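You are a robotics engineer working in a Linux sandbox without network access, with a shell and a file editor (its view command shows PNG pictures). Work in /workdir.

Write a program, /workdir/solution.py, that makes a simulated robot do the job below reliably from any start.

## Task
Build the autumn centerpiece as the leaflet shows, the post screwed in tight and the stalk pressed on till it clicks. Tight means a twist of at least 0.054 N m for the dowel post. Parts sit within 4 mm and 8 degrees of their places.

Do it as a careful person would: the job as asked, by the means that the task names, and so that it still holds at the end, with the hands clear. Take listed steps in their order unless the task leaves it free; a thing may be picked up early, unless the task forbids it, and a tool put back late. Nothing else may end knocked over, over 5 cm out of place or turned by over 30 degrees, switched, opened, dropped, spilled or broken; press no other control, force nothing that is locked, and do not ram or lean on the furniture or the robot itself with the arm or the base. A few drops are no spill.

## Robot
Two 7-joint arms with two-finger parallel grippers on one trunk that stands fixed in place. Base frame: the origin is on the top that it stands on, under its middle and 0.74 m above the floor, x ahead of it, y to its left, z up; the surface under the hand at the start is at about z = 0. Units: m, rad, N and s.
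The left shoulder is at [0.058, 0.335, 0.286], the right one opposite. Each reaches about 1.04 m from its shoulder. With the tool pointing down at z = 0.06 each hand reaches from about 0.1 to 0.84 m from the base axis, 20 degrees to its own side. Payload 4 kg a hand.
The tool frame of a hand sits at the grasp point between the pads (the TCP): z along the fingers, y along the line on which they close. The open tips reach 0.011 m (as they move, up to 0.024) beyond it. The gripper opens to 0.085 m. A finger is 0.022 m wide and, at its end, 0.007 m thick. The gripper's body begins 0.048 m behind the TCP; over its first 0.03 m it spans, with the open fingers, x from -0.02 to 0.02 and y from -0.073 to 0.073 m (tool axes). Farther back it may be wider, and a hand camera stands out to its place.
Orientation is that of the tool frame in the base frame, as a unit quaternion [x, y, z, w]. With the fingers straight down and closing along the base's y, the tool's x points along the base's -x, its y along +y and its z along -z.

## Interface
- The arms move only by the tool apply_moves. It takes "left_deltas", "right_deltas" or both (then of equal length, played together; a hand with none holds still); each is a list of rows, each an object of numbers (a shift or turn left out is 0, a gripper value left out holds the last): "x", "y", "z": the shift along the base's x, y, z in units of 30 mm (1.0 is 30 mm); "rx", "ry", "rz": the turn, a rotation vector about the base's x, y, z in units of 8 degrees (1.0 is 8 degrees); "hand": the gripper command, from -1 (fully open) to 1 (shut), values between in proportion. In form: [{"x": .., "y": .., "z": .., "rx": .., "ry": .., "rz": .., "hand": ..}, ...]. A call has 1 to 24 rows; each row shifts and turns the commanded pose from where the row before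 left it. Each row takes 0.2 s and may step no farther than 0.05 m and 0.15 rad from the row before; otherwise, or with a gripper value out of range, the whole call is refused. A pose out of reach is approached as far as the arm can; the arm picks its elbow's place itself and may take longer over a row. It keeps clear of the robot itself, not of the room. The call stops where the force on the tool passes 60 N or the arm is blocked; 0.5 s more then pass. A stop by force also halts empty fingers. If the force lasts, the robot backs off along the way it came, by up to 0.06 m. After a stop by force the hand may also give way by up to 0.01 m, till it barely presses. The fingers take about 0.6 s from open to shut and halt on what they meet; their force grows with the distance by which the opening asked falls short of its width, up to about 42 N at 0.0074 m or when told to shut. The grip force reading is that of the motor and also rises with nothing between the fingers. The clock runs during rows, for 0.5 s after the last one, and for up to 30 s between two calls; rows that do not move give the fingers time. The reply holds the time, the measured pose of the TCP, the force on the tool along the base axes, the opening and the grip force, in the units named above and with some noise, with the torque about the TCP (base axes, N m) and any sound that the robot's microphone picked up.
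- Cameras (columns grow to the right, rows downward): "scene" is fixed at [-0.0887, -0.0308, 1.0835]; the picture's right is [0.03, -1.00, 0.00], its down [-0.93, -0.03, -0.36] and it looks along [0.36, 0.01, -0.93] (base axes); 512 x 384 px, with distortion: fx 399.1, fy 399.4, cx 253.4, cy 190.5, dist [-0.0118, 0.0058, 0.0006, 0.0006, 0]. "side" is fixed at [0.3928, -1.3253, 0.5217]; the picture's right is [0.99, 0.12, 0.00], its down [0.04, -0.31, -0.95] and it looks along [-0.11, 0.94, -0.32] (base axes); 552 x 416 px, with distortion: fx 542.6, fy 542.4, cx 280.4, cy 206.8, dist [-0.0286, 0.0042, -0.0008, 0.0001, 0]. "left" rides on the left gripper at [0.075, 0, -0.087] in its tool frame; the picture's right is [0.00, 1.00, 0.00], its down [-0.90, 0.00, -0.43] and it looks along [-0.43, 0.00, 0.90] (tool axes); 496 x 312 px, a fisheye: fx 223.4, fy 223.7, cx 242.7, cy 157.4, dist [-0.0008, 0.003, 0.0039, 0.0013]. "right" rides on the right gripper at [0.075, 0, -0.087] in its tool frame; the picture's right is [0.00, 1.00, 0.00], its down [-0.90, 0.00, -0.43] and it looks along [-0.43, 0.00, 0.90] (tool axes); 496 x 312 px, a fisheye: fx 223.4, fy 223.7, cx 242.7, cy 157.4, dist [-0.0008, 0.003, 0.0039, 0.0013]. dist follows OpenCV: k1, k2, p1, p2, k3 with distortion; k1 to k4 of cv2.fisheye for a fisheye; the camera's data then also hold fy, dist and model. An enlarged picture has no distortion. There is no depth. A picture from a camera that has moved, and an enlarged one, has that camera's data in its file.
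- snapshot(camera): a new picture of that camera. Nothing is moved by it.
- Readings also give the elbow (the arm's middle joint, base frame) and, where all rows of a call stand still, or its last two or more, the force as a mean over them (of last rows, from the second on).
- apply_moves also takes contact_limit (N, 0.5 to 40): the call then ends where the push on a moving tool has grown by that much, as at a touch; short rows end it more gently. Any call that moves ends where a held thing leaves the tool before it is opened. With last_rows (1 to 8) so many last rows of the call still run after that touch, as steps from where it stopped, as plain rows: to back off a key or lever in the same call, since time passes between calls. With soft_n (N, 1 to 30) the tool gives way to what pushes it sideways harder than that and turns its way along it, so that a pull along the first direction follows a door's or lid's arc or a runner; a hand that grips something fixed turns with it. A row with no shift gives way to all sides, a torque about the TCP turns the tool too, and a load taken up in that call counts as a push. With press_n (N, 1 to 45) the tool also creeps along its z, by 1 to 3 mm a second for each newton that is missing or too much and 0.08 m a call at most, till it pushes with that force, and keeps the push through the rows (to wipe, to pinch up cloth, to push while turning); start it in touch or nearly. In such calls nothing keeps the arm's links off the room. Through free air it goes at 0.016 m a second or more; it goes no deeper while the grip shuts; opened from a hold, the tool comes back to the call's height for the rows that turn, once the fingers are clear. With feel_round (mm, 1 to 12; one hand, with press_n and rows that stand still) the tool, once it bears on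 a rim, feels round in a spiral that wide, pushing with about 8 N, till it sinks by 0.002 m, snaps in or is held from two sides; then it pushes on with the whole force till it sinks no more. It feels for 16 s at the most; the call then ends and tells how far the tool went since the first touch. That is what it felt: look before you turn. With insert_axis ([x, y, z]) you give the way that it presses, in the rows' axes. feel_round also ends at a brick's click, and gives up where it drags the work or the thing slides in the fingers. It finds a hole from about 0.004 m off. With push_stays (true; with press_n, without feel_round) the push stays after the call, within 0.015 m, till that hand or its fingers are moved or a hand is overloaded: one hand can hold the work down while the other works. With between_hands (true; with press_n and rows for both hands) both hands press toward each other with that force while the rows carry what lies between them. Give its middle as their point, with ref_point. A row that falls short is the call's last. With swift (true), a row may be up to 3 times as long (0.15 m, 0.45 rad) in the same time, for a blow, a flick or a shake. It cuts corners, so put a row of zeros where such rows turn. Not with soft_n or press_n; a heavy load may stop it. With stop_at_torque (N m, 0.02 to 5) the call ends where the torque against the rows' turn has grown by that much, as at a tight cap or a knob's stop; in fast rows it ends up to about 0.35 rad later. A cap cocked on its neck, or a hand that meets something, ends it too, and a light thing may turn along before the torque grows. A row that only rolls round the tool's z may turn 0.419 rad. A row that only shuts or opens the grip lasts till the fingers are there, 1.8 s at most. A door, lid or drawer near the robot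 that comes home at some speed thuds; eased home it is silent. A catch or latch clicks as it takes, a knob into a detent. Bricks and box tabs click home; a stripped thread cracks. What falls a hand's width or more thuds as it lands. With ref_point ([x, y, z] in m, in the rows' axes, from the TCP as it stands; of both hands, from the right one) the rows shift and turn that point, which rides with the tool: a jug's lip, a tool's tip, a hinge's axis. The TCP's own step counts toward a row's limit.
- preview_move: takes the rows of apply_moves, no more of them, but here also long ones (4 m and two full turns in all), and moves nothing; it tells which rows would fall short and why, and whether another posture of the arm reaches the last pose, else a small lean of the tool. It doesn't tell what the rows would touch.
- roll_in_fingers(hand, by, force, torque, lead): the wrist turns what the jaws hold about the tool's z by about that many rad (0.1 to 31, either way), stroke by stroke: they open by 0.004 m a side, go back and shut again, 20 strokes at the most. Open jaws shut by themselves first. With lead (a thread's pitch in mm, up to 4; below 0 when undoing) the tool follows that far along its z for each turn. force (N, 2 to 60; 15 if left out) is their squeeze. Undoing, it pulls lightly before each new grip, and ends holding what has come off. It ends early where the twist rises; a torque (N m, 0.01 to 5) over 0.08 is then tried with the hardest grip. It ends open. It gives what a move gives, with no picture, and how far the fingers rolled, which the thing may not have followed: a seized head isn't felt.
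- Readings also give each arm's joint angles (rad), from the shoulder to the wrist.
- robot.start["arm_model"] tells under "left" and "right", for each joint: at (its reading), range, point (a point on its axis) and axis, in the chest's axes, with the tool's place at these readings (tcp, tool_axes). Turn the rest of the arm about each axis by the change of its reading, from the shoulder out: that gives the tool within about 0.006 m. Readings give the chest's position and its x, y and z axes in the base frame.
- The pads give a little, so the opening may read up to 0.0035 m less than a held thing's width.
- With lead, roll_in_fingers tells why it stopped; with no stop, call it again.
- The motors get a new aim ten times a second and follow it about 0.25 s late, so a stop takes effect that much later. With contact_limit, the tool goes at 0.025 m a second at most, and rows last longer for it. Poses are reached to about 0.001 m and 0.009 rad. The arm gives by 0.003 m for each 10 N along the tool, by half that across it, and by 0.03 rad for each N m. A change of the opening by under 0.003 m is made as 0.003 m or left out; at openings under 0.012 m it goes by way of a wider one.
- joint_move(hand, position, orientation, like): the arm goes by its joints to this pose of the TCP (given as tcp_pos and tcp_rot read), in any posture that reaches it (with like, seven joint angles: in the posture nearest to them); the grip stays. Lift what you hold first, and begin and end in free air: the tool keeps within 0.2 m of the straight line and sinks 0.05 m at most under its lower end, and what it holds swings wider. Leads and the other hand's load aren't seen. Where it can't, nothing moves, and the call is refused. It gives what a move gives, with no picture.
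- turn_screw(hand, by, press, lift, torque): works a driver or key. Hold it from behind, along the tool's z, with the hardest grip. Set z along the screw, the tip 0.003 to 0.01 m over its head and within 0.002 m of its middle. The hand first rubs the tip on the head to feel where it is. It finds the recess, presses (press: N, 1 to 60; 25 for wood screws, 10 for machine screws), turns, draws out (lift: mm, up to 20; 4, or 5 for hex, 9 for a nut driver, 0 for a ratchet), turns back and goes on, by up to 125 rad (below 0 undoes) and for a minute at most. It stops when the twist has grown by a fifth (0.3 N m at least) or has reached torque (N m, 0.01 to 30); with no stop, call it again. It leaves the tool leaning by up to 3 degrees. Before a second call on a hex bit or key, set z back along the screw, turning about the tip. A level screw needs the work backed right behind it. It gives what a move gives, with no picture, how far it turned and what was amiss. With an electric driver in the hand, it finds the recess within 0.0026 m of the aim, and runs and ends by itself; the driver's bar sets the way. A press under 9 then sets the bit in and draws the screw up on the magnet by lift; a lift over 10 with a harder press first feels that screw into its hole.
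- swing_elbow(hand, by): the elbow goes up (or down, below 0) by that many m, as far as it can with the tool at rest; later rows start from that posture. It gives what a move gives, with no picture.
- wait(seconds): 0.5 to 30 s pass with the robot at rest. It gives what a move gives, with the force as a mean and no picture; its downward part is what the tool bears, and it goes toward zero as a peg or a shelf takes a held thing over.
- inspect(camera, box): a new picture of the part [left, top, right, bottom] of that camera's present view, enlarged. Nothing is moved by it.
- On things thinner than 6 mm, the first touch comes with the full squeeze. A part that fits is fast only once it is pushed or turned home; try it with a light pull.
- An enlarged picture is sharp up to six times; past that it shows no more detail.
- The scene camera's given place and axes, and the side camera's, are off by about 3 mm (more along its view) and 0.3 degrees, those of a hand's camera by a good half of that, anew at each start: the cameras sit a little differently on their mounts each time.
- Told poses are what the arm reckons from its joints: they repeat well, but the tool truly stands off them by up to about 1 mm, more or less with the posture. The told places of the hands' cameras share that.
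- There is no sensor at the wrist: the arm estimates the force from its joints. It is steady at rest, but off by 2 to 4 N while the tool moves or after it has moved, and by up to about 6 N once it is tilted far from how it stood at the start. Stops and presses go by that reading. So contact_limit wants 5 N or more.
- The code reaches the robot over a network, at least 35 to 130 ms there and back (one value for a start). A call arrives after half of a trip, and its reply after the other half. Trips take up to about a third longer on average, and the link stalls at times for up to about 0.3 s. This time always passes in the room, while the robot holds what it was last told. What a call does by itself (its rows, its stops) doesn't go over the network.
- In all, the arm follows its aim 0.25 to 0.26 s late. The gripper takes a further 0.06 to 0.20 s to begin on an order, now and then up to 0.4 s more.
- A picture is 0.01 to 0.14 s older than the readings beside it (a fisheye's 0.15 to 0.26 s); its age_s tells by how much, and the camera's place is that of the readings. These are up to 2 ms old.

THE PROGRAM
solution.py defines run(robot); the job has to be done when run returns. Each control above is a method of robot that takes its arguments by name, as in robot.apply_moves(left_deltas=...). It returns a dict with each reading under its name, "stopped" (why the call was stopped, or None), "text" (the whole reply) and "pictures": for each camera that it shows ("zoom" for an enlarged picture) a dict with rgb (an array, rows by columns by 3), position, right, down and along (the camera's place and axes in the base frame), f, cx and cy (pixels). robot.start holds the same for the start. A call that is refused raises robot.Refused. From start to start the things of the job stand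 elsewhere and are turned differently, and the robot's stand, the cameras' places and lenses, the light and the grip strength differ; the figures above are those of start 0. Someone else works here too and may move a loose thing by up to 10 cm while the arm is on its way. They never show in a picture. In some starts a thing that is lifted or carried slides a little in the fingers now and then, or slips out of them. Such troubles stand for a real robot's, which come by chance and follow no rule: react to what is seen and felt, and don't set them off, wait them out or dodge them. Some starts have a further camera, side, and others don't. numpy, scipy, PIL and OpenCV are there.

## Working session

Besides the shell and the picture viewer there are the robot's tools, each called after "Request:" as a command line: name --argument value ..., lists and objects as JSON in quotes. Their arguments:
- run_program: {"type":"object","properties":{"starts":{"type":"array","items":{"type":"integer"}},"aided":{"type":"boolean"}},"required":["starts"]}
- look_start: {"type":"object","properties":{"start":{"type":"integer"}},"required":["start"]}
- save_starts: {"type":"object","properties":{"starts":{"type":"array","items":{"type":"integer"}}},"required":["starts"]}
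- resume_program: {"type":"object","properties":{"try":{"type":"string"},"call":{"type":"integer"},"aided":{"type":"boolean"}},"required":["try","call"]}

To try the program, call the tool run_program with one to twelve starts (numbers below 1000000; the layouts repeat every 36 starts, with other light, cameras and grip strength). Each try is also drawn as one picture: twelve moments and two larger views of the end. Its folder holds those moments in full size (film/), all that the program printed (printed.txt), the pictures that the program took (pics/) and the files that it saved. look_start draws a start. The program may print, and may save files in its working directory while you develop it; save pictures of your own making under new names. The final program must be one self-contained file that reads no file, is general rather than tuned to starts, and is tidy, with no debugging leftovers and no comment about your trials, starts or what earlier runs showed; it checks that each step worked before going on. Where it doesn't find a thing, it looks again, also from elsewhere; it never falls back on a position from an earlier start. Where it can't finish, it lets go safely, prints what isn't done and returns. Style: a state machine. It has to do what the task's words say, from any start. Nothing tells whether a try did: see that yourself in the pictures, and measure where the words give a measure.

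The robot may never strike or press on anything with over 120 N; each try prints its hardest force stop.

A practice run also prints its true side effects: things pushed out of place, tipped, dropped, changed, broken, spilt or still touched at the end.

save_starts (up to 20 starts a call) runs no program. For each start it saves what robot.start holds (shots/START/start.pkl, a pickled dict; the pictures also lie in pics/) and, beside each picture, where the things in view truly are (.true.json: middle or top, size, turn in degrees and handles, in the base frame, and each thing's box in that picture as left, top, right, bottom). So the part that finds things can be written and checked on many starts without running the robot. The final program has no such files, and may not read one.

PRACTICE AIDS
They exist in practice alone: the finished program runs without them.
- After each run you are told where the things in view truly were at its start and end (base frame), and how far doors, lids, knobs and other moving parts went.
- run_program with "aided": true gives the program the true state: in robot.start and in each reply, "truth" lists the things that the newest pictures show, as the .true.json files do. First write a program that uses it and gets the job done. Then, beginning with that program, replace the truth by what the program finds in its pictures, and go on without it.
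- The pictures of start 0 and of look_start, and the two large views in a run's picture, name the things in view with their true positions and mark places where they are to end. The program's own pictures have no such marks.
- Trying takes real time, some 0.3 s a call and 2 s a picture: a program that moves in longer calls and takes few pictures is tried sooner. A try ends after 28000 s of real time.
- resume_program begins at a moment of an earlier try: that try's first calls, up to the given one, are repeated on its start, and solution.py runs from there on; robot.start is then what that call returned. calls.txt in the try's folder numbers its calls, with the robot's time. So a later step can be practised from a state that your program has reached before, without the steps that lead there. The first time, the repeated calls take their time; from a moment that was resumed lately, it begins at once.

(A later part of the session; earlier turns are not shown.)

```bash
cd /workdir; cat src/d1_room.py src/d2_find.py
```

```text
# ---------------------------------------------------------------- room for the hand

def fingertip(width):
    """How far the fingertips reach beyond the TCP at an opening."""
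    return (24.3 - 57.15 * (1 - np.cos(np.arcsin((width / MM / 2 - 5) / 57.15)))) * MM


def bar(start, end, radius):
    """Balls (x, y, z, radius) along a line."""
    count = int(np.linalg.norm(np.subtract(end, start)) / max(radius, 7)) + 2
    return np.c_[np.linspace(start, end, count), np.full(count, radius)]


@lru_cache(64)
def hand_balls(width, tips_only=False):
    """The gripper with its camera and wrist as balls in the tool frame."""
    y, z = width / MM / 2, fingertip(width) / MM
    knuckle = (55 + 0.18 * y, -63 - 0.56 * y)
    half = [bar((-11, y, z), (11, y, z), 0), bar((-11, y + 7, z), (11, y + 7, z), 0)]
    if tips_only:
        return np.vstack(half + [tip * [1, -1, 1, 1] for tip in half]) * MM
    for x in (-11, 0, 11):
        half += [bar((x, y, z), (x, y, z - 38), 0), bar((x, y + 12.5, z - 6), (x, y + 12.5, z - 40), 0),
                 bar((x * 0.64, y + 7, z - 43), (x * 0.64, y + 25, z - 50), 7),
                 bar((x * 0.64, y + 25, z - 50), (x * 0.64, *knuckle), 7),
                 bar((x * 1.23, y + 7, z - 43), (x * 1.23, 12.7, -77), 6)]
    half += [bar((0, *knuckle), (0, 30, -90), 12)]
    across = [(0, -60, 8, 12), (0, -78, 22, 20), (-10, -98, 14, 20), (10, -98, 14, 20),   # palm
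              (-48, -88, 12, 5), (-37, -88, 12, 5), (-48, -101, 12, 5), (-48, -114, 12, 5),
              (68, -95, 18, 4), (77, -91, 18, 4), (85, -88, 18, 4), (90, -96, 18, 4),     # camera
              (94, -104, 18, 4), (72, -106, 18, 6), (60, -113, 12, 4), (49, -118, 12, 4), (40, -124, 12, 4),
              (47, -152, 36, 10), (67, -152, 36, 10)]
    half += [bar((x, 0, z), (x, reach, z), radius) for x, z, reach, radius in across]
    rim = [(32 * np.cos(a), 32 * np.sin(a), -108, 6) for a in np.linspace(0, np.pi, 13)]
    half = np.vstack(half + [rim])
    wrist = bar((0, 0, -140), (0, 0, -310), 42)
    return np.vstack([half, half[half[:, 1] > 0] * [1, -1, 1, 1], wrist]) * MM


def part_balls(part):
    """A part as balls, in the frame that its pose is given in."""
    kind = part.kind
    if kind.flat:
        reach = kind.radius - kind.width / 4
        local = [(x, y, kind.height / 2, 0.006) for x in np.linspace(-reach, reach, 5)
                 for y in (-kind.width / 2, kind.width / 2)]
    else:
        heights = np.linspace(0, kind.height, 8)
        local = [(0, 0, z, kind.radius_at(z)) for z in heights]
    local = np.array(local)
    return np.c_[part.pose.out(local[:, :3]), local[:, 3]]


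def prism(middle, top, radius=0.0, half=(0.0, 0.0), yaw=0.0):
    """An upright obstacle: a rectangle grown by a radius, solid from its top down."""
    return [middle[0], middle[1], yaw, half[0], half[1], radius, top]


def part_prisms(part):
    kind, pose = part.kind, part.pose
    lean = np.hypot(*pose.axis[:2])
    if kind.flat:
        along = pose.axes[:, 0]
        return [prism(pose.p, part.middle[2] + kind.height / 2 + lean * kind.radius, kind.width / 2,
                      (kind.radius - kind.width / 2, 0), np.arctan2(along[1], along[0]))]
    if lean < 0.1:
        z, r, _ = kind.profile.T
        z = z if pose.axis[2] > 0 else kind.height - z
        foot = part.middle[2] - kind.height / 2
        return [prism(part.middle, foot + z[r >= share * kind.radius].max() + gap, share * kind.radius)
                for share, gap in ((1.0, 0.004), (0.7, 0.002), (0.3, 0.0))]
    edges = np.linspace(0, kind.height, 5)
    prisms = []
    for low, high in zip(edges, edges[1:]):
        radius = kind.radius_at(np.linspace(low, high, 9)).max()
        middle, flat = pose.out([0, 0, (low + high) / 2]), radius * abs(pose.axis[2])
        top = middle[2] + radius * lean + (high - low) / 2 * abs(pose.axis[2])
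        prisms.append(prism(middle, top, flat, ((high - low) / 2 * lean, radius - flat),
                            np.arctan2(pose.axis[1], pose.axis[0])))
    return prisms


def placed_balls(balls, places, axes):
    """Balls of the tool frame at many poses: (pose, ball, 3) and their radii."""
    return places[:, None] + np.einsum('nij,kj->nki', axes, balls[:, :3]), balls[:, 3]


def beside(points, obstacle):
    """Level distance of points from a prism's side."""
    x, y, yaw, half_x, half_y, radius, _ = obstacle
    dx, dy = points[..., 0] - x, points[..., 1] - y
    along = abs(dx * np.cos(yaw) + dy * np.sin(yaw)) - half_x
    across = abs(dy * np.cos(yaw) - dx * np.sin(yaw)) - half_y
    inside = np.minimum(np.maximum(along, across), 0)
    return np.hypot(np.maximum(along, 0), np.maximum(across, 0)) + inside - radius


def clearances(points, radii, prisms):
    """(pose, prism): the gap between the balls of each pose and each prism."""
    gaps = np.full((len(points), len(prisms)), 0.05)
    lowest = (points[..., 2] - radii).min(0)
    for i, obstacle in enumerate(prisms):
        low = lowest < obstacle[-1] + 0.03
        if low.any():
            side, above = beside(points[:, low], obstacle), points[:, low, 2] - obstacle[-1]
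            gap = np.hypot(np.maximum(side, 0), np.maximum(above, 0)) + np.minimum(np.maximum(side, above), 0)
            gaps[:, i] = np.minimum((gap - radii[low]).min(1), 0.05)
    return gaps


# What the trays carry, from their middles.
TRAY_BLOCKS = {
    'left': [(95, 0, POST_BLOCK), (95, 72, CANDLE_BLOCK), (-3, 72, PEG_BLOCK), (-95, 72, PEG_BLOCK),
             (-5, -39, RISER)],
    'right': [(95, -50, CANDLE_BLOCK), (92, 45, PEG_BLOCK), (-98, 0, PEG_BLOCK), (-98, -75, PEG_BLOCK),
              (-3, 59, RISER)]}
LEAFLET_SLOPE = 1.8
SHEET = (Pose([0, 0, 0], spin([0, -np.arctan(LEAFLET_SLOPE), 0]) @ spin(-np.pi / 2 * UP))
         @ Pose([0, LEAFLET.width / 2, 0]))


@dataclass
class Room:
    """What the hands have to keep clear of."""
    trays: dict = field(default_factory=dict)     # side: pose of its middle
    plank: Pose = None
    leaflet: Pose = None                          # of the middle of its front edge
    loose: list = field(default_factory=list)
    built: list = field(default_factory=list)
    mirages: list = field(default_factory=list)   # sightings that a closer look did not bear out

    @property
    def shelf_y(self):
        """Of the edge of the shelf on the left wall."""
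        return self.trays['left'].p[1] + 0.31

    def parking(self, arm):
        """Where an idle hand waits: out on its own side, high above the table."""
        return Pose([0.33, self.trays[arm.side].p[1] + 0.15 * arm.sign, 0.27], tool_axes(arm.sign * 90 * DEG))

    def boards(self):
        return [Part(TRAY, tray) for tray in self.trays.values()] + [Part(PLANK, self.plank)] * (self.plank is not None)

    def blocks(self):
        return [Part(kind, tray @ Pose([x * MM, y * MM, TRAY.height]))
                for side, tray in self.trays.items() for x, y, kind in TRAY_BLOCKS[side]]

    def furniture(self):
        prisms = [prism((0, 0), 0, 5.0), prism((0, 0), 0.09, 0.055), prism((0.04, 0), 0.11, 0, (0.04, 0.033)),
                  prism((0.059, 0.335), 0.28, 0.05), prism((0.059, -0.335), 0.28, 0.05)]
        for part in self.boards() + self.blocks():
            half = part.kind.outline.max(0)
            corner = half[1] - part.kind.outline[0, 1]
            top = part.pose.p[2] + part.kind.height
            prisms.append(prism(part.pose.p, top, corner, half - corner, yaw_of(part.pose.axes)))
        if 'left' in self.trays:
            x, y, _ = self.trays['left'].p
            prisms.append(prism((x + 0.095, y + 0.27), 0.115, 0.02, (0.165, 0.105)))      # basket
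            prisms.append(prism((x + 0.48, 0), 1.0, 0, (0.1, 2.0)))                        # wall
        if self.leaflet is not None:
            steps = np.array([0, 4, 9, 17, 27, 40, 55, 73, 93, 116, 145]) * MM
            prisms += [prism(self.leaflet.out([0.1 + front, 0, 0]), 0.003 + LEAFLET_SLOPE * back, 0,
                             (0.1, LEAFLET.radius + 0.002), yaw_of(self.leaflet.axes))
                       for front, back in zip(steps, steps[1:])]
        return prisms

    def obstacles(self, without=None):
        prisms = self.furniture()
        for part in self.loose + self.built:
            if part is not without:
                prisms += part_prisms(part)
        return np.array(prisms)

    def floor(self, points):
        """The height of the table, tray, riser or plank at one point or many."""
        heights = [part.kind.height * (abs(part.pose.into(points)[..., :2]) < part.kind.outline.max(0)).all(-1)
                   for part in self.boards()]
        heights += [riser.p[2] * (np.linalg.norm((points - riser.p)[..., :2], axis=-1) < 0.015)
                    for riser in self.risers()]
        return np.max(heights, axis=0)

    def gap_under(self, part):
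        """How far a part floats over the floor, or sinks into it. The boards' edges aren't known exactly."""
        points = part.pose.out(part.kind.skin)
        floors = np.array([self.floor(points + nudge) for nudge in 0.004 * heading(np.arange(4) * np.pi / 2)])
        return max((points[:, 2] - floors.max(0)).min(), (floors.min(0) - points[:, 2]).max(), 0.0)

    def risers(self):
        """The poses in which a leaf lies on a tray's riser."""
        return [block.pose @ Pose(RISER.height * UP, spin(np.pi / 2 * UP))
                for block in self.blocks() if block.kind is RISER]

    def sockets(self, kind):
        """The poses in which a long part stands in a tray's block, or the post loose in the plank."""
        block_kind = {POST: POST_BLOCK, CANDLE: CANDLE_BLOCK}.get(kind)
        poses = [block.pose for block in self.blocks() if block.kind is block_kind]
        return poses + [self.plank @ Pose(np.r_[HOLES['post'][:2], 24] * MM)] * (kind is POST)

    def hidden(self, eye, point):
        """Whether tall furniture stands between the eye and a point, or over it."""
        line = np.linspace(point, eye, 40)
        return any(((beside(line, obstacle) < 0) & (line[:, 2] < obstacle[-1])).any()
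                   for obstacle in self.furniture() if obstacle[-1] > PLANK.height + 0.002)

    def blockers(self, kind, point):
        """What may hide a part of a kind at a point; a loose part at the very point is taken for the same thing."""
        loose = [part for part in self.loose if np.linalg.norm(part.pose.out(part.kind.bulk) - point) > 0.022]
        return [part for part in self.blocks() + [Part(PLANK, self.plank)] + self.built + loose
                if part.kind is not kind and np.linalg.norm(part.middle - point) < part.kind.size + kind.size + 0.06]

    def in_view(self, part, picture):
        """The share of a part that a picture should show."""
        eye, body = picture.camera.p, part.pose.out(part.kind.body)
        shown = picture.shows(body)
        for other in self.blockers(part.kind, part.pose.out(part.kind.bulk)):
            shown &= ~other.covers(eye, body)
        return shown.mean() * (not self.hidden(eye, part.middle))

    def move_plank(self, pose):
        """The plank has shifted, and with it what is built on it."""
        pose = Pose([*pose.p[:2], 0], spin(yaw_of(pose.axes) * UP))
        for part in self.built:
            part.pose = pose @ self.plank.inverse() @ part.pose
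        self.plank = pose

    def rise(self, balls, places, axes, margin):
        """For each pose, how far the balls must rise (or may sink, below 0) to pass over everything by a margin."""
        points, radii = placed_balls(balls, places, axes)
        rise = np.full(len(points), -1.0)
        for obstacle in self.obstacles():
            if obstacle[-1] < 0.27:
                near = beside(points, obstacle) < radii + margin
                rise = np.maximum(rise, np.where(near, obstacle[-1] + margin + radii - points[..., 2], -1).max(1))
        return rise


# ---------------------------------------------------------------- finding things

SEEN = 0.85             # the least score of a fit that counts as a sighting
SOCKET_CREDIT = 0.15    # for a long part that stands in its block
TRAY_WOOD = (0.47, -0.01, 5.2)      # its warmth, tint and lightness
TRAY_SPAN = (0, 0.61, 0)            # from the right one to the left one
GRID = 0.004
TABLE_X, TABLE_Y = np.arange(0.0, 0.6, GRID), np.arange(-0.7, 0.62, GRID)


def pad_edges(hand, opening):
    """The edges of the two finger pads that the hand's camera sees."""
    y, z = opening / MM / 2, fingertip(opening) / MM
    lines = [((11, 1.6, -33), (11, 1.6, -5)), ((11, 6.8, -33), (11, 6.8, -5)), ((-11, 0.15, -35), (-11, 0.15, -5)),
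             ((11, 2.5, -1.7), (11, 6, -1.7)), ((11, 2.5, -36.1), (11, 6, -36.1)), ((-7, 0, 0), (7, 0, 0))]
    pieces = []
    for line in lines:
        for side in (1, -1):
            start, end = hand.out((np.array(line) + [0, y, z]) * [1, side, 1] * MM)
            pieces.append(make_edges(np.linspace(start, end, 12), unit(end - start), hand.axes[:, 0], 0.0001, False))
    return joined(pieces)


def bearings(image):
    """Two maps that tell which way an image's edges run, as a vector at twice their angle; faint ones count less."""
    dx, dy = np.gradient(image, axis=(0, 1))
    return np.array([dx * dx - dy * dy, 2 * dx * dy]).sum(3) / ((dx * dx + dy * dy).sum(2) + 0.04 ** 2)


def board_colour(kind, points, pictures, gain):
    """Maps of the table, and what they show at a distance from a board's side: its colour inside and not outside."""
    maps = [np.nan_to_num(np.minimum(gain * colour_at(points, kind.colours, pictures), 1) - 0.4)]
    return maps, lambda side: [np.where(side < -0.025, 0.3, np.where(side < 0, 1.0, -1.0 * (side < 0.025)))]


def board_outline(points, pictures):
    """The same for its outline alone, as the room's light may tinge its colour."""
    seen = np.array([ndimage.binary_erosion(picture.shows(points)) for picture in pictures])
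    maps = [bearings(sample(cv2.GaussianBlur(picture.tones, (0, 0), 2), picture.project(points))) * shown
            for picture, shown in zip(pictures, seen)]
    return sum(maps) / np.maximum(seen.sum(0), 1), lambda side: bearings(np.tanh(side / GRID)[..., None] / 8)


def peaks_of(match, apart, least):
    """The cells of a map that stand out from those around them, the highest first."""
    cells = np.argwhere((match > least) & (match == ndimage.maximum_filter(match, apart)))
    return sorted(map(tuple, cells), key=lambda cell: -match[cell])


def board_fits(kind, pictures, yaws, where=True):
    """Fits of a plank or tray, from the places where the table's maps match it well."""
    points = np.dstack(np.broadcast_arrays(TABLE_X[:, None], TABLE_Y, kind.height))
    offsets, guesses = GRID * np.dstack(np.mgrid[-52:53, -52:53]), set()
    cues = [board_colour(kind, points, pictures, gain) for gain in (1, 5, 30)] + [board_outline(points, pictures)]
    for maps, expected in cues:
        sides = (beside(offsets, prism((0, 0), 0, 0, kind.outline.max(0), yaw)) for yaw in yaws)
        match = np.array([sum(cv2.filter2D(np.float32(one), -1, template, borderType=cv2.BORDER_CONSTANT)
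< truncated lines 296-324 >
...x(board_fits(PLANK, pictures, np.arange(0, 180, 4) * DEG), key=lambda found: found.support).pose
    fits = [fit_part(PLANK, rough @ Pose([0, 0, 0], spin(yaw * UP)), freedom((1, 1, 0), (0, 0, 0.3)), pictures)
            for yaw in (0.0, np.pi)]
    return max(fits, key=lambda found: found.support)


def find_leaflet(room, pictures):
    """The leaflet leans back from behind the trays."""
    x = np.mean([tray.p[0] for tray in room.trays.values()]) + 0.16
    zs, ys = np.meshgrid(np.arange(0.01, 0.16, GRID), TABLE_Y, indexing='ij')
    chance = np.nan_to_num(colour_at(np.dstack([x + zs / LEAFLET_SLOPE, ys, zs]), LEAFLET.colours, pictures) - 0.25)
    y = TABLE_Y[ndimage.uniform_filter1d(chance.sum(0), int(2 * LEAFLET.radius / GRID), mode='constant').argmax()]
    rough = Pose([x, y, 0])
    found = fit_part(LEAFLET, rough @ SHEET, freedom((10, 8, 0), (0, 0, 2)), pictures, rough.p)
    return found.pose @ SHEET.inverse() if found.support > 0.6 else rough


@dataclass
class Spot:
    """A patch of a kind's colour and size in a picture."""
    strength: float
    picture: Picture
    pixel: np.ndarray

    def at(self, room, height):
        """The point that it shows, so high over the table or whatever lies there."""
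        floor = room.floor(self.picture.at_height(self.pixel, height + TRAY.height / 2))
        return self.picture.at_height(self.pixel, height + floor)

    def shows(self, part):
        eye = self.picture.camera.p
        return part.covers(eye, self.picture.at_height(self.pixel[None], 0.0))[0]


def patches(kind, picture):
    """A small map that peaks on patches of the kind's colour and size, its scale to the picture, and that size."""
    zoom = 400 / picture.scale(picture.focus)
    chance = cv2.resize(picture.colour(kind.colours), None, fx=zoom, fy=zoom, interpolation=cv2.INTER_AREA)
    blur = 400 * np.sqrt(kind.body.var(0).sum() / 3) * 1.4
    return cv2.GaussianBlur(chance, (0, 0), blur) - cv2.GaussianBlur(chance, (0, 0), 2 * blur), zoom, blur


def spots(kind, pictures, room):
    """Where the kind may be, the likeliest place first."""
    found = []
    for picture in pictures if kind.colours else ():
        patch, zoom, blur = patches(kind, picture)
        for row, column in peaks_of(patch, 7, 0.08):
            pixel = (np.array([column, row]) + 0.5) / zoom - 0.5
            inset = min(*pixel, *(picture.size - pixel)) * zoom / (2.5 * blur)
            found.append(Spot(patch[row, column] * min(inset, 1), picture, pixel))
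    kept = []
    for spot in sorted(found, key=lambda spot: -spot.strength):
        point = spot.at(room, kind.bulk[2])
        on_table = -0.06 < point[0] < 0.66 and abs(point[1]) < 0.75
        printed = kind.bulk[2] < 0.025 and spot.shows(Part(LEAFLET, room.leaflet @ SHEET))
        if on_table and not printed and spot.picture.shows(point) and not room.hidden(spot.picture.camera.p, point):
            if all(np.linalg.norm(point - other.at(room, kind.bulk[2])) > 0.025 for other in kept):
                kept.append(spot)
    return kept


def resting_freedom(kind, pose, shift=3.5):
    """The motions that a fit may make from a guess of how a part rests."""
    turn = (2, 2, 12) if kind.flat else (3, 3, 0) if abs(pose.axis[2]) > 0.99 else (16, 10, 0)
    return np.c_[freedom((shift, shift, shift)), freedom(turn=turn, axes=pose.axes)]


def resting_poses(kind, spot, room, raised):
    """The ways in which the kind may rest at a spot; at a known height it may also lean on something."""
    for lean in kind.rests if raised is None or kind.flat else kind.rests + (40 * DEG, 145 * DEG):
        for yaw in range(0, 180, 30) if kind.flat else [0] if np.sin(lean) < 0.1 else range(0, 360, 45):
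            axes = spin(yaw * DEG * UP) @ spin([0, lean, 0])
            rested = spot.at(room, kind.depth_under(lean))
            bulk = rested if raised is None or 0 < rested[2] - raised[2] < 0.015 else raised
            yield Pose(bulk - axes @ kind.bulk, axes)


def lookalikes(kind, pose):
    """Poses that show nearly the same flanks: end for end, and farther along the part's length."""
    return [moved(pose, pose.out(kind.bulk), np.r_[share * kind.height * pose.axis, turn * pose.axes[:, 0]])
            for turn in (0, np.pi) for share in np.linspace(-0.18, 0.18, 7)]


def triangulated(kind, spot, pictures):
    """The point on the line of sight to a spot where the other pictures show a like spot."""
    line = spot.picture.at_height(spot.pixel, np.arange(0.0, 0.17, 0.001)[:, None])
    shown = 0
    for picture in pictures:
        patch, zoom, _ = patches(kind, picture)
        shown += sample(patch, (picture.project(line)[None] + 0.5) * zoom - 0.5)[0] * picture.shows(line)
    return line[shown.argmax()]


def best_views(kind, point, pictures):
    """The pictures that show most of the kind's colour round a point."""
    fills = np.array([fill_of(Part(kind, Pose(point - kind.bulk)), [picture]) for picture in pictures])
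    return [pictures[i] for i in np.argsort(-fills)[:3] if fills[i] >= 0.6 * fills.max()]


def likelihood(found):
    """Parts mostly stand quite upright, and seldom on their heads."""
    return found.score + 0.1 * found.pose.axis[2] + 0.04 * (abs(found.pose.axis[2]) > np.cos(1.5 * DEG))


def fit_resting(kind, pose, motions, pictures, room, effort=1.0):
    """A fit that counts for less where nothing would bear the part, or where it would reach under the table."""
    found = fit_part(kind, pose, motions, pictures, blockers=room.blockers(kind, pose.out(kind.bulk)), effort=effort)
    found.support -= np.interp(room.gap_under(Part(kind, found.pose)), (0.003, 0.008), (0, 0.15))
    found.support -= np.interp(-found.pose.out(kind.skin)[:, 2].min(), (0.008, 0.02), (0, 0.4))
    if kind is POST:
        found.fill = 0.45 * fill_of(Part(replace(POST, colours=('pale', 'cream')), found.pose), pictures)
    return found


def best_fit(kind, guesses, pictures, room, shift=3.5):
    """Tries the guesses roughly, and the best of them well."""
    rough = [fit_resting(kind, pose, resting_freedom(kind, pose, shift), pictures, room, 0.4) for pose in guesses]
    poses = [found.pose for found in sorted(rough, key=likelihood)[-3:]]
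    fits = [fit_resting(kind, pose, 0.6 * resting_freedom(kind, pose), pictures, room) for pose in poses]
    for pose in [pose for pose in poses if abs(pose.axis[2]) > 0.97][-1:]:
        axes = leaning(pose.axis * np.sign(pose.axis[2])).T @ pose.axes
        level = Pose(pose.out(kind.bulk) - axes @ kind.bulk, axes)
        fits.append(fit_resting(kind, level, freedom((2, 2, 2), (0.5, 0.5, 4 * kind.flat)), pictures, room))
    return max(fits, key=likelihood)


def fit_at(kind, spot, pictures, room, stereo):
    """The pose that best explains a spot."""
    raised = triangulated(kind, spot, pictures) if stereo else None
    views = pictures if stereo else best_views(kind, spot.at(room, kind.bulk[2]), pictures)
    return best_fit(kind, resting_poses(kind, spot, room, raised), views, room)


def fit_in_socket(kind, socket, pictures, room):
    views = [picture for picture in pictures if picture.shows(socket.out(kind.bulk))]
    motions = freedom((2.5, 2.5, 1), (1.2, 1.2, 0))
    found = fit_part(kind, socket, motions, views, socket.p, room.blockers(kind, socket.p))
    found.support += SOCKET_CREDIT
    return found


def light_bars(picture, room, count):
    """Where a picture shows a light bar of the post's size on the table: the pixels of its ends, likeliest first."""
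    grid = 0.002
    xs, ys = np.meshgrid(*(np.arange(-0.3, 0.3, grid) + middle for middle in picture.focus[:2]), indexing='ij')
    points = np.dstack([xs, ys, np.full_like(xs, 0.018)])
    light = cv2.GaussianBlur(picture.tones[..., 2], (0, 0), 0.4 * grid * picture.scale(picture.focus))
    light, shown = sample(light, picture.project(points)), picture.shows(points)
    yaws, span, matches = np.arange(0, 180, 3) * DEG, grid * np.arange(-48, 49), []
    for yaw in yaws:
        along = abs(np.add.outer(span * np.cos(yaw), span * np.sin(yaw)))
        across = np.add.outer(-span * np.sin(yaw), span * np.cos(yaw))
        aside = 0.0055 / grid * np.array([-np.sin(yaw), np.cos(yaw)])
        flanks = [ndimage.shift(light, step * aside, order=1, mode='nearest') for step in (1, -1, 1.4, -1.4)]
        ridge = np.clip(light - np.maximum(np.minimum(*flanks[::2]), np.minimum(*flanks[1::2])), -0.1, 0.25) * shown
        template = np.maximum(1 - abs(across) / grid, 0) * np.where(along < 0.06, 1, -1.0 * (0.075 < along))
        matches.append(cv2.filter2D(ridge, -1, template.astype(np.float32), borderType=cv2.BORDER_CONSTANT))
    match, bars = np.max(matches, 0), []
    for row, column in peaks_of(match, 21, 4):
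        middle, along = points[row, column], heading(yaws[np.argmax([one[row, column] for one in matches])])
        if len(bars) < count and not room.hidden(picture.camera.p, middle):
            bars.append(picture.project(middle + np.outer([-0.064, 0.064], along)))
    return bars


def lying_poses(ends, picture, room):
    """The lowest pose, either way round, in which the post shows with its ends at these pixels."""
    heights = np.arange(POST.radius, 0.08, 0.002)[:, None]
    first, second = (picture.at_height(end, heights) for end in ends)
    lines = np.linspace(first[:, None], second[None], 25)
    clear = (lines[..., 2] - room.floor(lines) > POST.radius - 0.0021).all(0)
    line = lines.reshape(25, -1, 3)[:, np.where(clear, lines[12, ..., 2], np.inf).argmin()]
    return [Pose(line[12] - way * POST.bulk[2], leaning(way)) for way in unit([line[0] - line[-1], line[-1] - line[0]])]


def sightings(kind, pictures, room, count, stereo=False):
    """Fits for the likeliest places of a kind in the pictures, best first."""
    fits = [fit_in_socket(kind, socket, pictures, room) for socket in room.sockets(kind)
            if any(picture.shows(socket.out(kind.bulk)) for picture in pictures)]
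    if kind is POST and all(found.score < SEEN for found in fits):
        fits += [best_fit(POST, [guess], pictures if stereo else [picture], room, 5) for picture in pictures
                 for ends in light_bars(picture, room, count) for guess in lying_poses(ends, picture, room)]
    places = [spot for spot in spots(kind, pictures, room) if not any(spot.shows(part) for part in room.built)]
    fits += [fit_at(kind, spot, pictures, room, stereo) for spot in places[:count]]
    return sorted((found for found in fits if found.score > SEEN), key=lambda found: -found.score)


def shows_vein(leaf_part, picture):
    """Whether a leaf lies face up: then a dark line runs along its middle."""
    along, across = leaf_part.kind.radius * np.r_[-0.7:-0.2:20j, 0.2:0.7:20j], np.linspace(-3, 3, 25) * MM
    points = np.dstack(np.broadcast_arrays(along, across[:, None], leaf_part.kind.height))
    light = sample(picture.tones[..., 2], picture.project(leaf_part.pose.out(points)))
    return np.median((light[:-10] + light[10:]) / 2 - light[5:-5], axis=1).max() > 0.05


def pinch(kind, view):
    """The point round which a part turns in the fingers."""
    return view.tool.out([0, 0, fingertip(view.opening) - kind.grip_depth])


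def fit_held(kind, guess, view, room, level, upright, turn, effort=1.5):
    """A fit of a part in the fingers, which may have slid by so many millimetres and turned by so many degrees."""
    motions = np.c_[freedom((level, 0.5, upright), axes=spin(yaw_of(view.tool.axes) * UP)),
                    freedom(turn=(turn, turn, turn * kind.flat), axes=guess.axes)]
    blockers = [part for part in room.loose + room.built if part.kind is not kind and part.kind is not POST
                and part.middle[2] + part.kind.size > guess.out(kind.bulk)[2]
                and np.linalg.norm(part.middle - view.camera.p) < part.kind.size + 0.12]
    return fit_part(kind, guess, motions, [view], pinch(kind, view), blockers, effort)


def find_held(kind, guess, view, room, anew):
    """The farther a held part seems to have moved, the better it has to show. A new load may lie any way round."""
    fits = [(fit_held(kind, guess.raised(rise), view, room, *sizes), handicap) for rise, *sizes, handicap in (
        (0, 0.8, 0.8, 1.5, 0), (-0.003, 0.8, 1.5, 1.5, 0.06), (0, 3, 3, 6, 0.1), (0, 8, 8, 15, 0.18))]
    for angle in (-12, -8, -4, 4, 8, 12) if kind in DAHLIAS else ():
        swung = moved(guess, pinch(kind, view), np.r_[0, 0, 0, angle * DEG * view.tool.axes[:, 1]])
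        fits.append((fit_held(kind, swung, view, room, 0.6, 0.6, 1.5), 0.05))
    if anew:
        turns = [view.tool.axes @ [aside, about, 0] * DEG for about in range(-150, 210, 30) for aside in (-20, 20)]
        guesses = [moved(guess, guess.out(kind.bulk), np.r_[0, 0, 0, turn]) for turn in turns]
        rough = [fit_held(kind, pose, view, room, 4, 4, 12, 0.4) for pose in guesses]
        fits.append((fit_held(kind, max(rough, key=lambda found: found.score).pose, view, room, 2, 2, 5), 0.18))
    return max(fits, key=lambda pair: pair[0].score - pair[1])[0]


def overlap(part, other, within=0.022):
    return np.linalg.norm(part.pose.out(part.kind.bulk) - other.pose.out(other.kind.bulk)) < within


def news(kind, pictures, room, count):
    """The sightings of a kind at places where nothing is known to lie that explains the pictures as well."""
    alike = [other for other in room.loose + room.mirages if other.kind is kind]
    for found in sightings(kind, pictures, room, count):
        part = Part(kind, found.pose)
        if not any(overlap(part, other) for other in room.built + alike):
            rivals = [other for other in room.loose if overlap(part, other)]
            if all(best_fit(rival.kind, [rival.pose], pictures, room).score < found.score - 0.1 for rival in rivals):
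                yield found.score, part


def take_stock(wanted, pictures, room):
    """Adds the wanted kinds that the pictures show to the room's loose parts, explaining as many places as it can."""
    fits = [pair for kind in dict.fromkeys(wanted) for pair in news(kind, pictures, room, wanted.count(kind) + 2)]
    places = []
    for score, part in sorted(fits, key=lambda pair: -pair[0]):
        place = next((place for place in places if any(overlap(part, other) for _, other in place.values())), None)
        if place is None:
            places.append({part.kind: (score, part)})
        else:
            place.setdefault(part.kind, (score, part))
    worth = np.reshape([[place[kind][0] - 0.7 if kind in place else 0 for place in places] for kind in wanted],
                       (len(wanted), len(places)))
    for row, column in zip(*linear_sum_assignment(worth, maximize=True)):
        if worth[row, column] > 0:
            part = places[column][wanted[row]][1]
            room.mirages += [other for other in room.loose if overlap(part, other)]
            room.loose = [other for other in room.loose if not overlap(part, other)] + [part]
```

```bash
cd /workdir; sed -n 55,92p src/d2_find.py; cat src/f_plan.py
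```

```text
    offsets, guesses = GRID * np.dstack(np.mgrid[-52:53, -52:53]), set()
    cues = [board_colour(kind, points, pictures, gain) for gain in (1, 5, 30)] + [board_outline(points, pictures)]
    for maps, expected in cues:
        sides = (beside(offsets, prism((0, 0), 0, 0, kind.outline.max(0), yaw)) for yaw in yaws)
        match = np.array([sum(cv2.filter2D(np.float32(one), -1, template, borderType=cv2.BORDER_CONSTANT)
                              for one, template in zip(maps, expected(side))) for side in sides])
        for row, column in peaks_of(np.where(where, match.max(0), -np.inf), 21, -np.inf)[:3]:
            guesses.add((TABLE_X[row], TABLE_Y[column], yaws[match[:, row, column].argmax()]))
    motions = freedom((5, 5, 0), (0, 0, 1.2 if kind is TRAY else 2))
    return [fit_part(kind, Pose([x, y, 0], spin(yaw * UP)), motions, pictures) for x, y, yaw in sorted(guesses)]


def find_trays(pictures):
    """Fits of both trays. Two that stand abreast at the usual distance bear each other out."""
    def worth(pair):
        left, right = pair
        return left.support + right.support + 0.4 * (np.linalg.norm(left.pose.p - right.pose.p - TRAY_SPAN) < 0.03)
    pairs = product(*(board_fits(TRAY, pictures, [0.0], sign * TABLE_Y > 0) for sign in (1, -1)))
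    return dict(zip(('left', 'right'), max(pairs, key=worth)))


def colour_cast(tray, pictures):
    """By how much a tray's wood looks other than it should in the pictures of one camera."""
    spread = np.random.default_rng(0).uniform([-0.13, -0.1, TRAY.height], [0.13, 0.1, TRAY.height], (400, 3))
    points, looks = tray.out(spread), []
    for picture in pictures:
        shown = sample(picture.looks() + picture.cast, picture.project(points)[None] / 2)[0]
        looks += list(shown[picture.shows(points)])
    return np.r_[np.median(looks, 0)[:3] - TRAY_WOOD, 0] * [0.6, 1, 0.7, 0] if looks else 0.0


def find_plank(pictures):
    """Both ways round are tried; the holes tell them apart."""
    rough = max(board_fits(PLANK, pictures, np.arange(0, 180, 4) * DEG), key=lambda found: found.support).pose
    fits = [fit_part(PLANK, rough @ Pose([0, 0, 0], spin(yaw * UP)), freedom((1, 1, 0), (0, 0, 0.3)), pictures)
            for yaw in (0.0, np.pi)]
    return max(fits, key=lambda found: found.support)



# ---------------------------------------------------------------- choosing viewpoints and grips

STRIDE = 0.045          # to either side, between two looks at one thing
DRAG = 0.05             # how far a part is dragged out of a tight spot
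ALL_TILTS = np.array([0, 20, -20, 45, -45, 60, -60, 75, -75, 90, -90, 105, -105, 120, -120, 135, -135]) * DEG


@dataclass(eq=False)
class Grip:
    price: float
    pose: Pose             # of the tool in the part's frame
    width: float           # between the pads
    span: float            # that the fingers have to pass
    point: np.ndarray      # of the part's axis, midway between the pads


@dataclass
class Option:
    """A pose of the tool that is free and within reach."""
    cost: float
    pose: Pose
    opening: float = OPEN
    drop: float = 0.0      # how far over its seat the part is let go
    grip: Grip = None


@dataclass
class Plan:
    cost: float
    pick: Option
    place: Option


def nearby(prisms, point, reach=0.35):
    return prisms[[beside(point, obstacle) < reach for obstacle in prisms]]


def crowding(arm, room, balls, places, axes, prisms, gap=0.0005):
    """For each pose, a cost for narrow gaps and strained postures; infinite where the hand doesn't fit."""
    lifted = np.c_[places[:, :2], np.maximum(places[:, 2] + 0.04, np.minimum(places[:, 2] + 0.1, 0.26))]
    cost = arm.posture(places, axes).strain(room) + arm.posture(lifted, axes).strain(room)
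    able = np.isfinite(cost)
    if able.any():
        gaps = clearances(*placed_balls(balls, places[able], axes[able]), prisms)
        cost[able] += np.where(gaps.min(1) < gap, np.inf, 3 * np.exp(-np.maximum(gaps, 0) / 0.004).sum(1))
    return cost


def options_of(costs, places, axes, **details):
    return [Option(costs[i], Pose(places[i], axes[i]), **details) for i in np.flatnonzero(np.isfinite(costs))]


def distinct(options, count):
    """The cheapest options that differ in their direction."""
    kept = []
    for option in sorted(options, key=lambda option: option.cost):
        if len(kept) < count and all(option.pose.axes[:, 1] @ other.pose.axes[:, 1] < 0.9 for other in kept):
            kept.append(option)
    return kept


def viewpoints(arm, room, point, distance, leans, stride=0.0, subject=None):
    """Tool poses from which the camera sees a point, also from a stride to either side, best first."""
    yaws, options = np.arange(0, 360, 15) * DEG, []
    prisms, balls = nearby(room.obstacles(), point, 0.5), arm.balls()
    others = [part for part in room.loose + room.built
              if part is not subject and np.linalg.norm(part.middle - point) < 0.2]
    around = point + 0.018 * heading(np.arange(6) * 60 * DEG)
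    for rank, lean in enumerate(leans):
        axes = tool_axes(yaws, lean - 15 * DEG)
        eyes = point - distance * (heading(yaws) * np.sin(lean) - UP * np.cos(lean))
        places = eyes - axes @ arm.mount.p
        costs = 0.7 * rank + 0.1 * abs(arm.posture(places, axes).twist - arm.joints[6])
        for step in {-stride, stride}:
            costs += crowding(arm, room, balls, places + step * axes[..., 1], axes, prisms, gap=0.02)
            for i in np.flatnonzero(np.isfinite(costs)):
                eye = eyes[i] + step * axes[i, :, 1]
                costs[i] += 5 * room.hidden(eye, point) + 4 * sum(part.covers(eye, around).mean() for part in others)
        options += options_of(costs, places, axes)
    return [option.pose for option in distinct(options, 6)]


def peeks(arm, room, pose, point, side):
    """Tool poses to one side of the given one from which a loaded hand sees round a point, best first."""
    across = unit(pose.axes[:, 1] * [1, 1, 0])
    around = np.vstack([point + radius * heading(np.arange(8) * 45 * DEG) - depth * UP
                        for radius, depth in ((0.007, 0.0), (0.007, 0.012), (0.015, 0.0), (0.025, 0.0))])
    others = [part for part in room.built if np.linalg.norm((part.middle - point)[:2]) > 0.01]
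    stances, options = [(0.0, pose)], []
    if arm.load.kind.height > 0.05:         # level fingers hide the foot of a long load, so they may point down
        stances.append((1.5, Pose(pose.p, tool_axes(yaw_of(pose.axes)))))
    for (price, stance), aside, ahead in product(stances, (0.03, 0.045, 0.06), np.arange(-3, 4) * 0.025):
        peek = arm.clear_of(room, stance.shifted(side * aside * across + ahead * np.cross(UP, across)))
        seen = arm.would_see(peek, around)
        for part in others:
            seen &= ~part.covers(peek.out(arm.mount.p), around)
        cost = price + 4 * np.linalg.norm(peek.p - pose.p) - 6 * min(aside, STRIDE) - 2 * seen.mean()
        options.append(Option(cost + 0.3 * arm.posture(peek.p, peek.axes).strain(room), peek))
    return [option.pose for option in sorted(options, key=lambda option: option.cost) if np.isfinite(option.cost)]


def turns_of(kind):
    """The turns about its axis that leave a part looking the same."""
    return spin(np.multiply.outer([0, np.pi] if kind.flat else np.arange(0, 360, 7.5) * DEG, UP))


def grips_of(kind, awkward=False):
    """The grips on a kind, cheapest first. Awkward ones hold it at any tilt, off its middle or by its ends."""
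    sides = (kind.width, kind.width if kind.flat else 2 * kind.radius, kind.grip_at * UP)
    holds = [(0.3 * rank, tool_axes(0.0, tilt), *sides) for rank, tilt in enumerate(kind.tilts)]
    if awkward:
        holds += [(5.0, tool_axes(0.0, tilt), *sides) for tilt in ALL_TILTS if tilt not in kind.tilts]
    if awkward and not kind.flat and kind.height < 0.045:
        ends = (kind.height, kind.height + 0.002, kind.height / 2 * UP)
        holds += [(5.0, spin([turn, 0, 0]), *ends) for turn in (np.pi / 2, -np.pi / 2)]
    grips = []
    for price, axes, width, span, point in holds:
        for depth in {kind.grip_depth, 0.004, 0.0015, -0.002 if awkward and not kind.flat else 0.0015}:
            for slide in (0.0, 0.006, -0.006, 0.011, -0.011) if awkward else (0.0,):
                place = point + axes @ [slide, 0, depth - fingertip(width)]
                cost = price + 3 * (1 - depth / kind.grip_depth) + 4 * (depth < 0) + 400 * abs(slide)
                grips.append(Grip(cost, Pose(place, axes), width, span, point))
    return sorted(grips, key=lambda grip: grip.price)


def tool_poses(kind, pose, grip):
    """Places and axes of the tool for a grip on a part, all round it."""
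    frames = pose.axes @ turns_of(kind)
    return pose.p + frames @ grip.pose.p, frames @ grip.pose.axes


def pick_options(arm, room, part, grips):
    """For each grip that can be had on a part, a few ways to take it."""
    prisms = nearby(room.obstacles(without=part), part.middle)
    for grip in grips:
        places, axes = tool_poses(part.kind, part.pose, grip)
        able = (abs(axes[:, 2, 1]) < 0.27) & (axes[:, 2, 2] < -0.5)
        places, axes, options = places[able], axes[able], []
        for spare, price in ((0.005, 1.5), (0.009, 0.5), (0.016, 0.0)):
            if len(places):
                opening = min(grip.span + spare, OPEN)
                balls = np.vstack([hand_balls(opening), hand_balls(grip.width, tips_only=True)])
                costs = crowding(arm, room, balls, places, axes, prisms) + grip.price + price + 4 * abs(axes[:, 2, 1])
                options += options_of(costs, places, axes, opening=opening, grip=grip)
                places, axes = places[np.isfinite(costs)], axes[np.isfinite(costs)]
        if options:
            yield distinct(options, 4)


def place_options(arm, room, kind, grip, seat, without=None, gap=0.0005):
    """The ways to hold a part at a seat. Rings may be let go high up, and pegs once they are half in."""
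    places, axes = tool_poses(kind, seat, grip)
    opening = min(grip.span + 0.008, OPEN)
    balls = np.vstack([hand_balls(grip.width), hand_balls(opening)])
    prisms = nearby(room.obstacles(without), seat.p)
    highest, price = (kind.enters / 2, 600) if kind.enters else (0.012, 150)
    options = []
    for drop in (0.0,) if kind in (POST, STALK) else np.arange(0, highest + 0.001, 0.004):
        costs = crowding(arm, room, balls, places + drop * UP, axes, prisms, gap) + price * drop
        options += options_of(costs, places + drop * UP, axes, opening=opening, drop=drop)
    return options


def plans(arm, room, part, seat, ways_to_pick):
    """Ways to take a part to a seat in one grip, best first."""
    found = []
    for picks in ways_to_pick:
        for place in distinct(place_options(arm, room, part.kind, picks[0].grip, seat, part), 4):
            for pick in picks:
                twists = [arm.posture(option.pose.p, option.pose.axes).twist for option in (pick, place)]
                found.append(Plan(pick.cost + place.cost + 0.03 * abs(twists[0] - twists[1]), pick, place))
        if len(found) > 12 and min(plan.cost for plan in found) < picks[0].grip.price + 1:
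            break
    return sorted(found, key=lambda plan: plan.cost)


def ways_out(arm, room, part, prisms):
    """(cost, way): the level directions in which a part can slide, and how cramped it would lie then."""
    body, walls = part_balls(part), prisms[prisms[:, -1] > room.floor(part.middle) + 0.003]
    for way in heading(np.arange(0, 360, 20) * DEG):
        gaps = clearances(body[:, :3] + np.linspace(0 * way, DRAG * way, 6)[:, None], body[:, 3], walls)
        if gaps.min() > min(gaps[0].min(), 0) - 0.002:
            distance = np.linalg.norm((part.middle + DRAG * way - arm.shoulder)[:2])
            yield 5 * np.exp(-gaps[-1] / 0.02).sum() + 40 * abs(distance - 0.38), way


def drags(arm, room, part):
    """(option, way): the fingers pinch a part anyhow and drag it that way, or push it there shut."""
    bulk, prisms = part.pose.out(part.kind.bulk), nearby(room.obstacles(without=part), part.middle)
    skin, ways = part.pose.out(part.kind.skin) - bulk, sorted(ways_out(arm, room, part, prisms), key=lambda way: way[0])
    low = np.r_[bulk[:2], room.floor(bulk) + max(0.3 * (bulk[2] - room.floor(bulk)), 0.0015)]
    holds = []
    for yaw in np.arange(0, 360, 15) * DEG:
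        across = np.cross(UP, heading(yaw))
        first, last = np.sort(skin @ across)[[0, -1]]
        if last - first + 0.01 < OPEN:
            holds.append((0, yaw, last - first + 0.01, low + (first + last) / 2 * across, ways[:4]))
    for cramped, way in ways:
        behind, yaw = low + ((skin @ way).min() - 0.015) * way, np.arctan2(way[1], way[0])
        holds += [(8, yaw + turn, 0.0, behind, [(cramped, way)]) for turn in np.arange(4) * np.pi / 2]
    tilts, asides = (grid.ravel() for grid in np.meshgrid(np.arange(-45, 60, 15) * DEG, (0, 0.007, -0.007)))
    for price, yaw, opening, point, onward in holds:
        axes, balls = np.array([tool_axes(yaw, tilt) for tilt in tilts]), hand_balls(opening)
        tips = axes @ hand_balls(max(opening - 0.012, 0), tips_only=True)[:, :3].T
        places = point + np.outer(asides, heading(yaw)) - np.c_[tips[:, :2].mean(2), tips[:, 2].min(1)]
        costs = crowding(arm, room, balls, places, axes, prisms) + price + 300 * abs(asides)
        for start in distinct(options_of(costs, places, axes, opening=opening), 1):
            for cramped, way in onward:
                stroke = start.pose.p + np.linspace(0 * way, DRAG * way, 5)
                if np.isfinite(crowding(arm, room, balls, stroke, np.array([start.pose.axes] * 5), prisms)).all():
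                    yield replace(start, cost=start.cost + cramped), way


def free_places(arm, room, without, count):
    """The roomiest places on the table or a tray within the arm's easy reach."""
    xs, ys = np.meshgrid(np.arange(0.14, 0.5, 0.02), np.arange(-0.5, 0.5, 0.02))
    points = np.c_[xs.ravel(), ys.ravel(), np.zeros(xs.size)]
    room_around = np.full(len(points), 0.1)
    for obstacle in room.obstacles(without)[1:]:
        side = beside(points, obstacle)
        room_around = np.minimum(room_around, 2 * abs(side) if obstacle[-1] <= TRAY.height else side)
    between = (points[:, 1] < room.trays['left'].p[1] + 0.1) & (points[:, 1] > room.trays['right'].p[1] - 0.1)
    distance = np.linalg.norm((points - arm.shoulder)[:, :2], axis=1)
    worth = np.where(between, room_around - 0.15 * abs(distance - 0.38), -1)
    places = []
    for point in points[np.argsort(-worth)]:
        if len(places) < count and all(np.linalg.norm(point[:2] - other[:2]) > 0.08 for other in places):
            places.append(point + room.floor(point) * UP)
    return places


def leaning_poses(kind, places, lean):
    """Poses in which a part touches the floor at these places, with its axis leaning so."""
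    turns = [spin(yaw * UP) @ spin([0, lean, 0]) for yaw in np.arange(0, 360, 60) * DEG]
    return [Pose(place + kind.depth_under(lean) * UP - axes @ kind.bulk, axes) for place in places for axes in turns]


def stopovers(arm, room, part, anyhow=False):
    """Poses in which a part may be set down to be taken with a better grip; if need be, ones in which it tips over."""
    kind, places = part.kind, free_places(arm, room, part, 3)
    if kind.flat:
        risers = [riser for riser in room.risers()
                  if all(np.linalg.norm(other.middle - riser.p) > 0.06 for other in room.loose if other is not part)]
        return risers + [Pose(place + 0.012 * UP, spin(yaw * UP))
                         for place in places * anyhow for yaw in (0, np.pi / 2)]
    poses = [Pose(place) for place in places] if kind.profile[0, 1] > 0.007 else []
    for lean in [kind.rests[1]] * int(kind.rests[1] > 60 * DEG) + [40 * DEG, 135 * DEG] * anyhow:
        poses += leaning_poses(kind, places, lean)
    return poses
```

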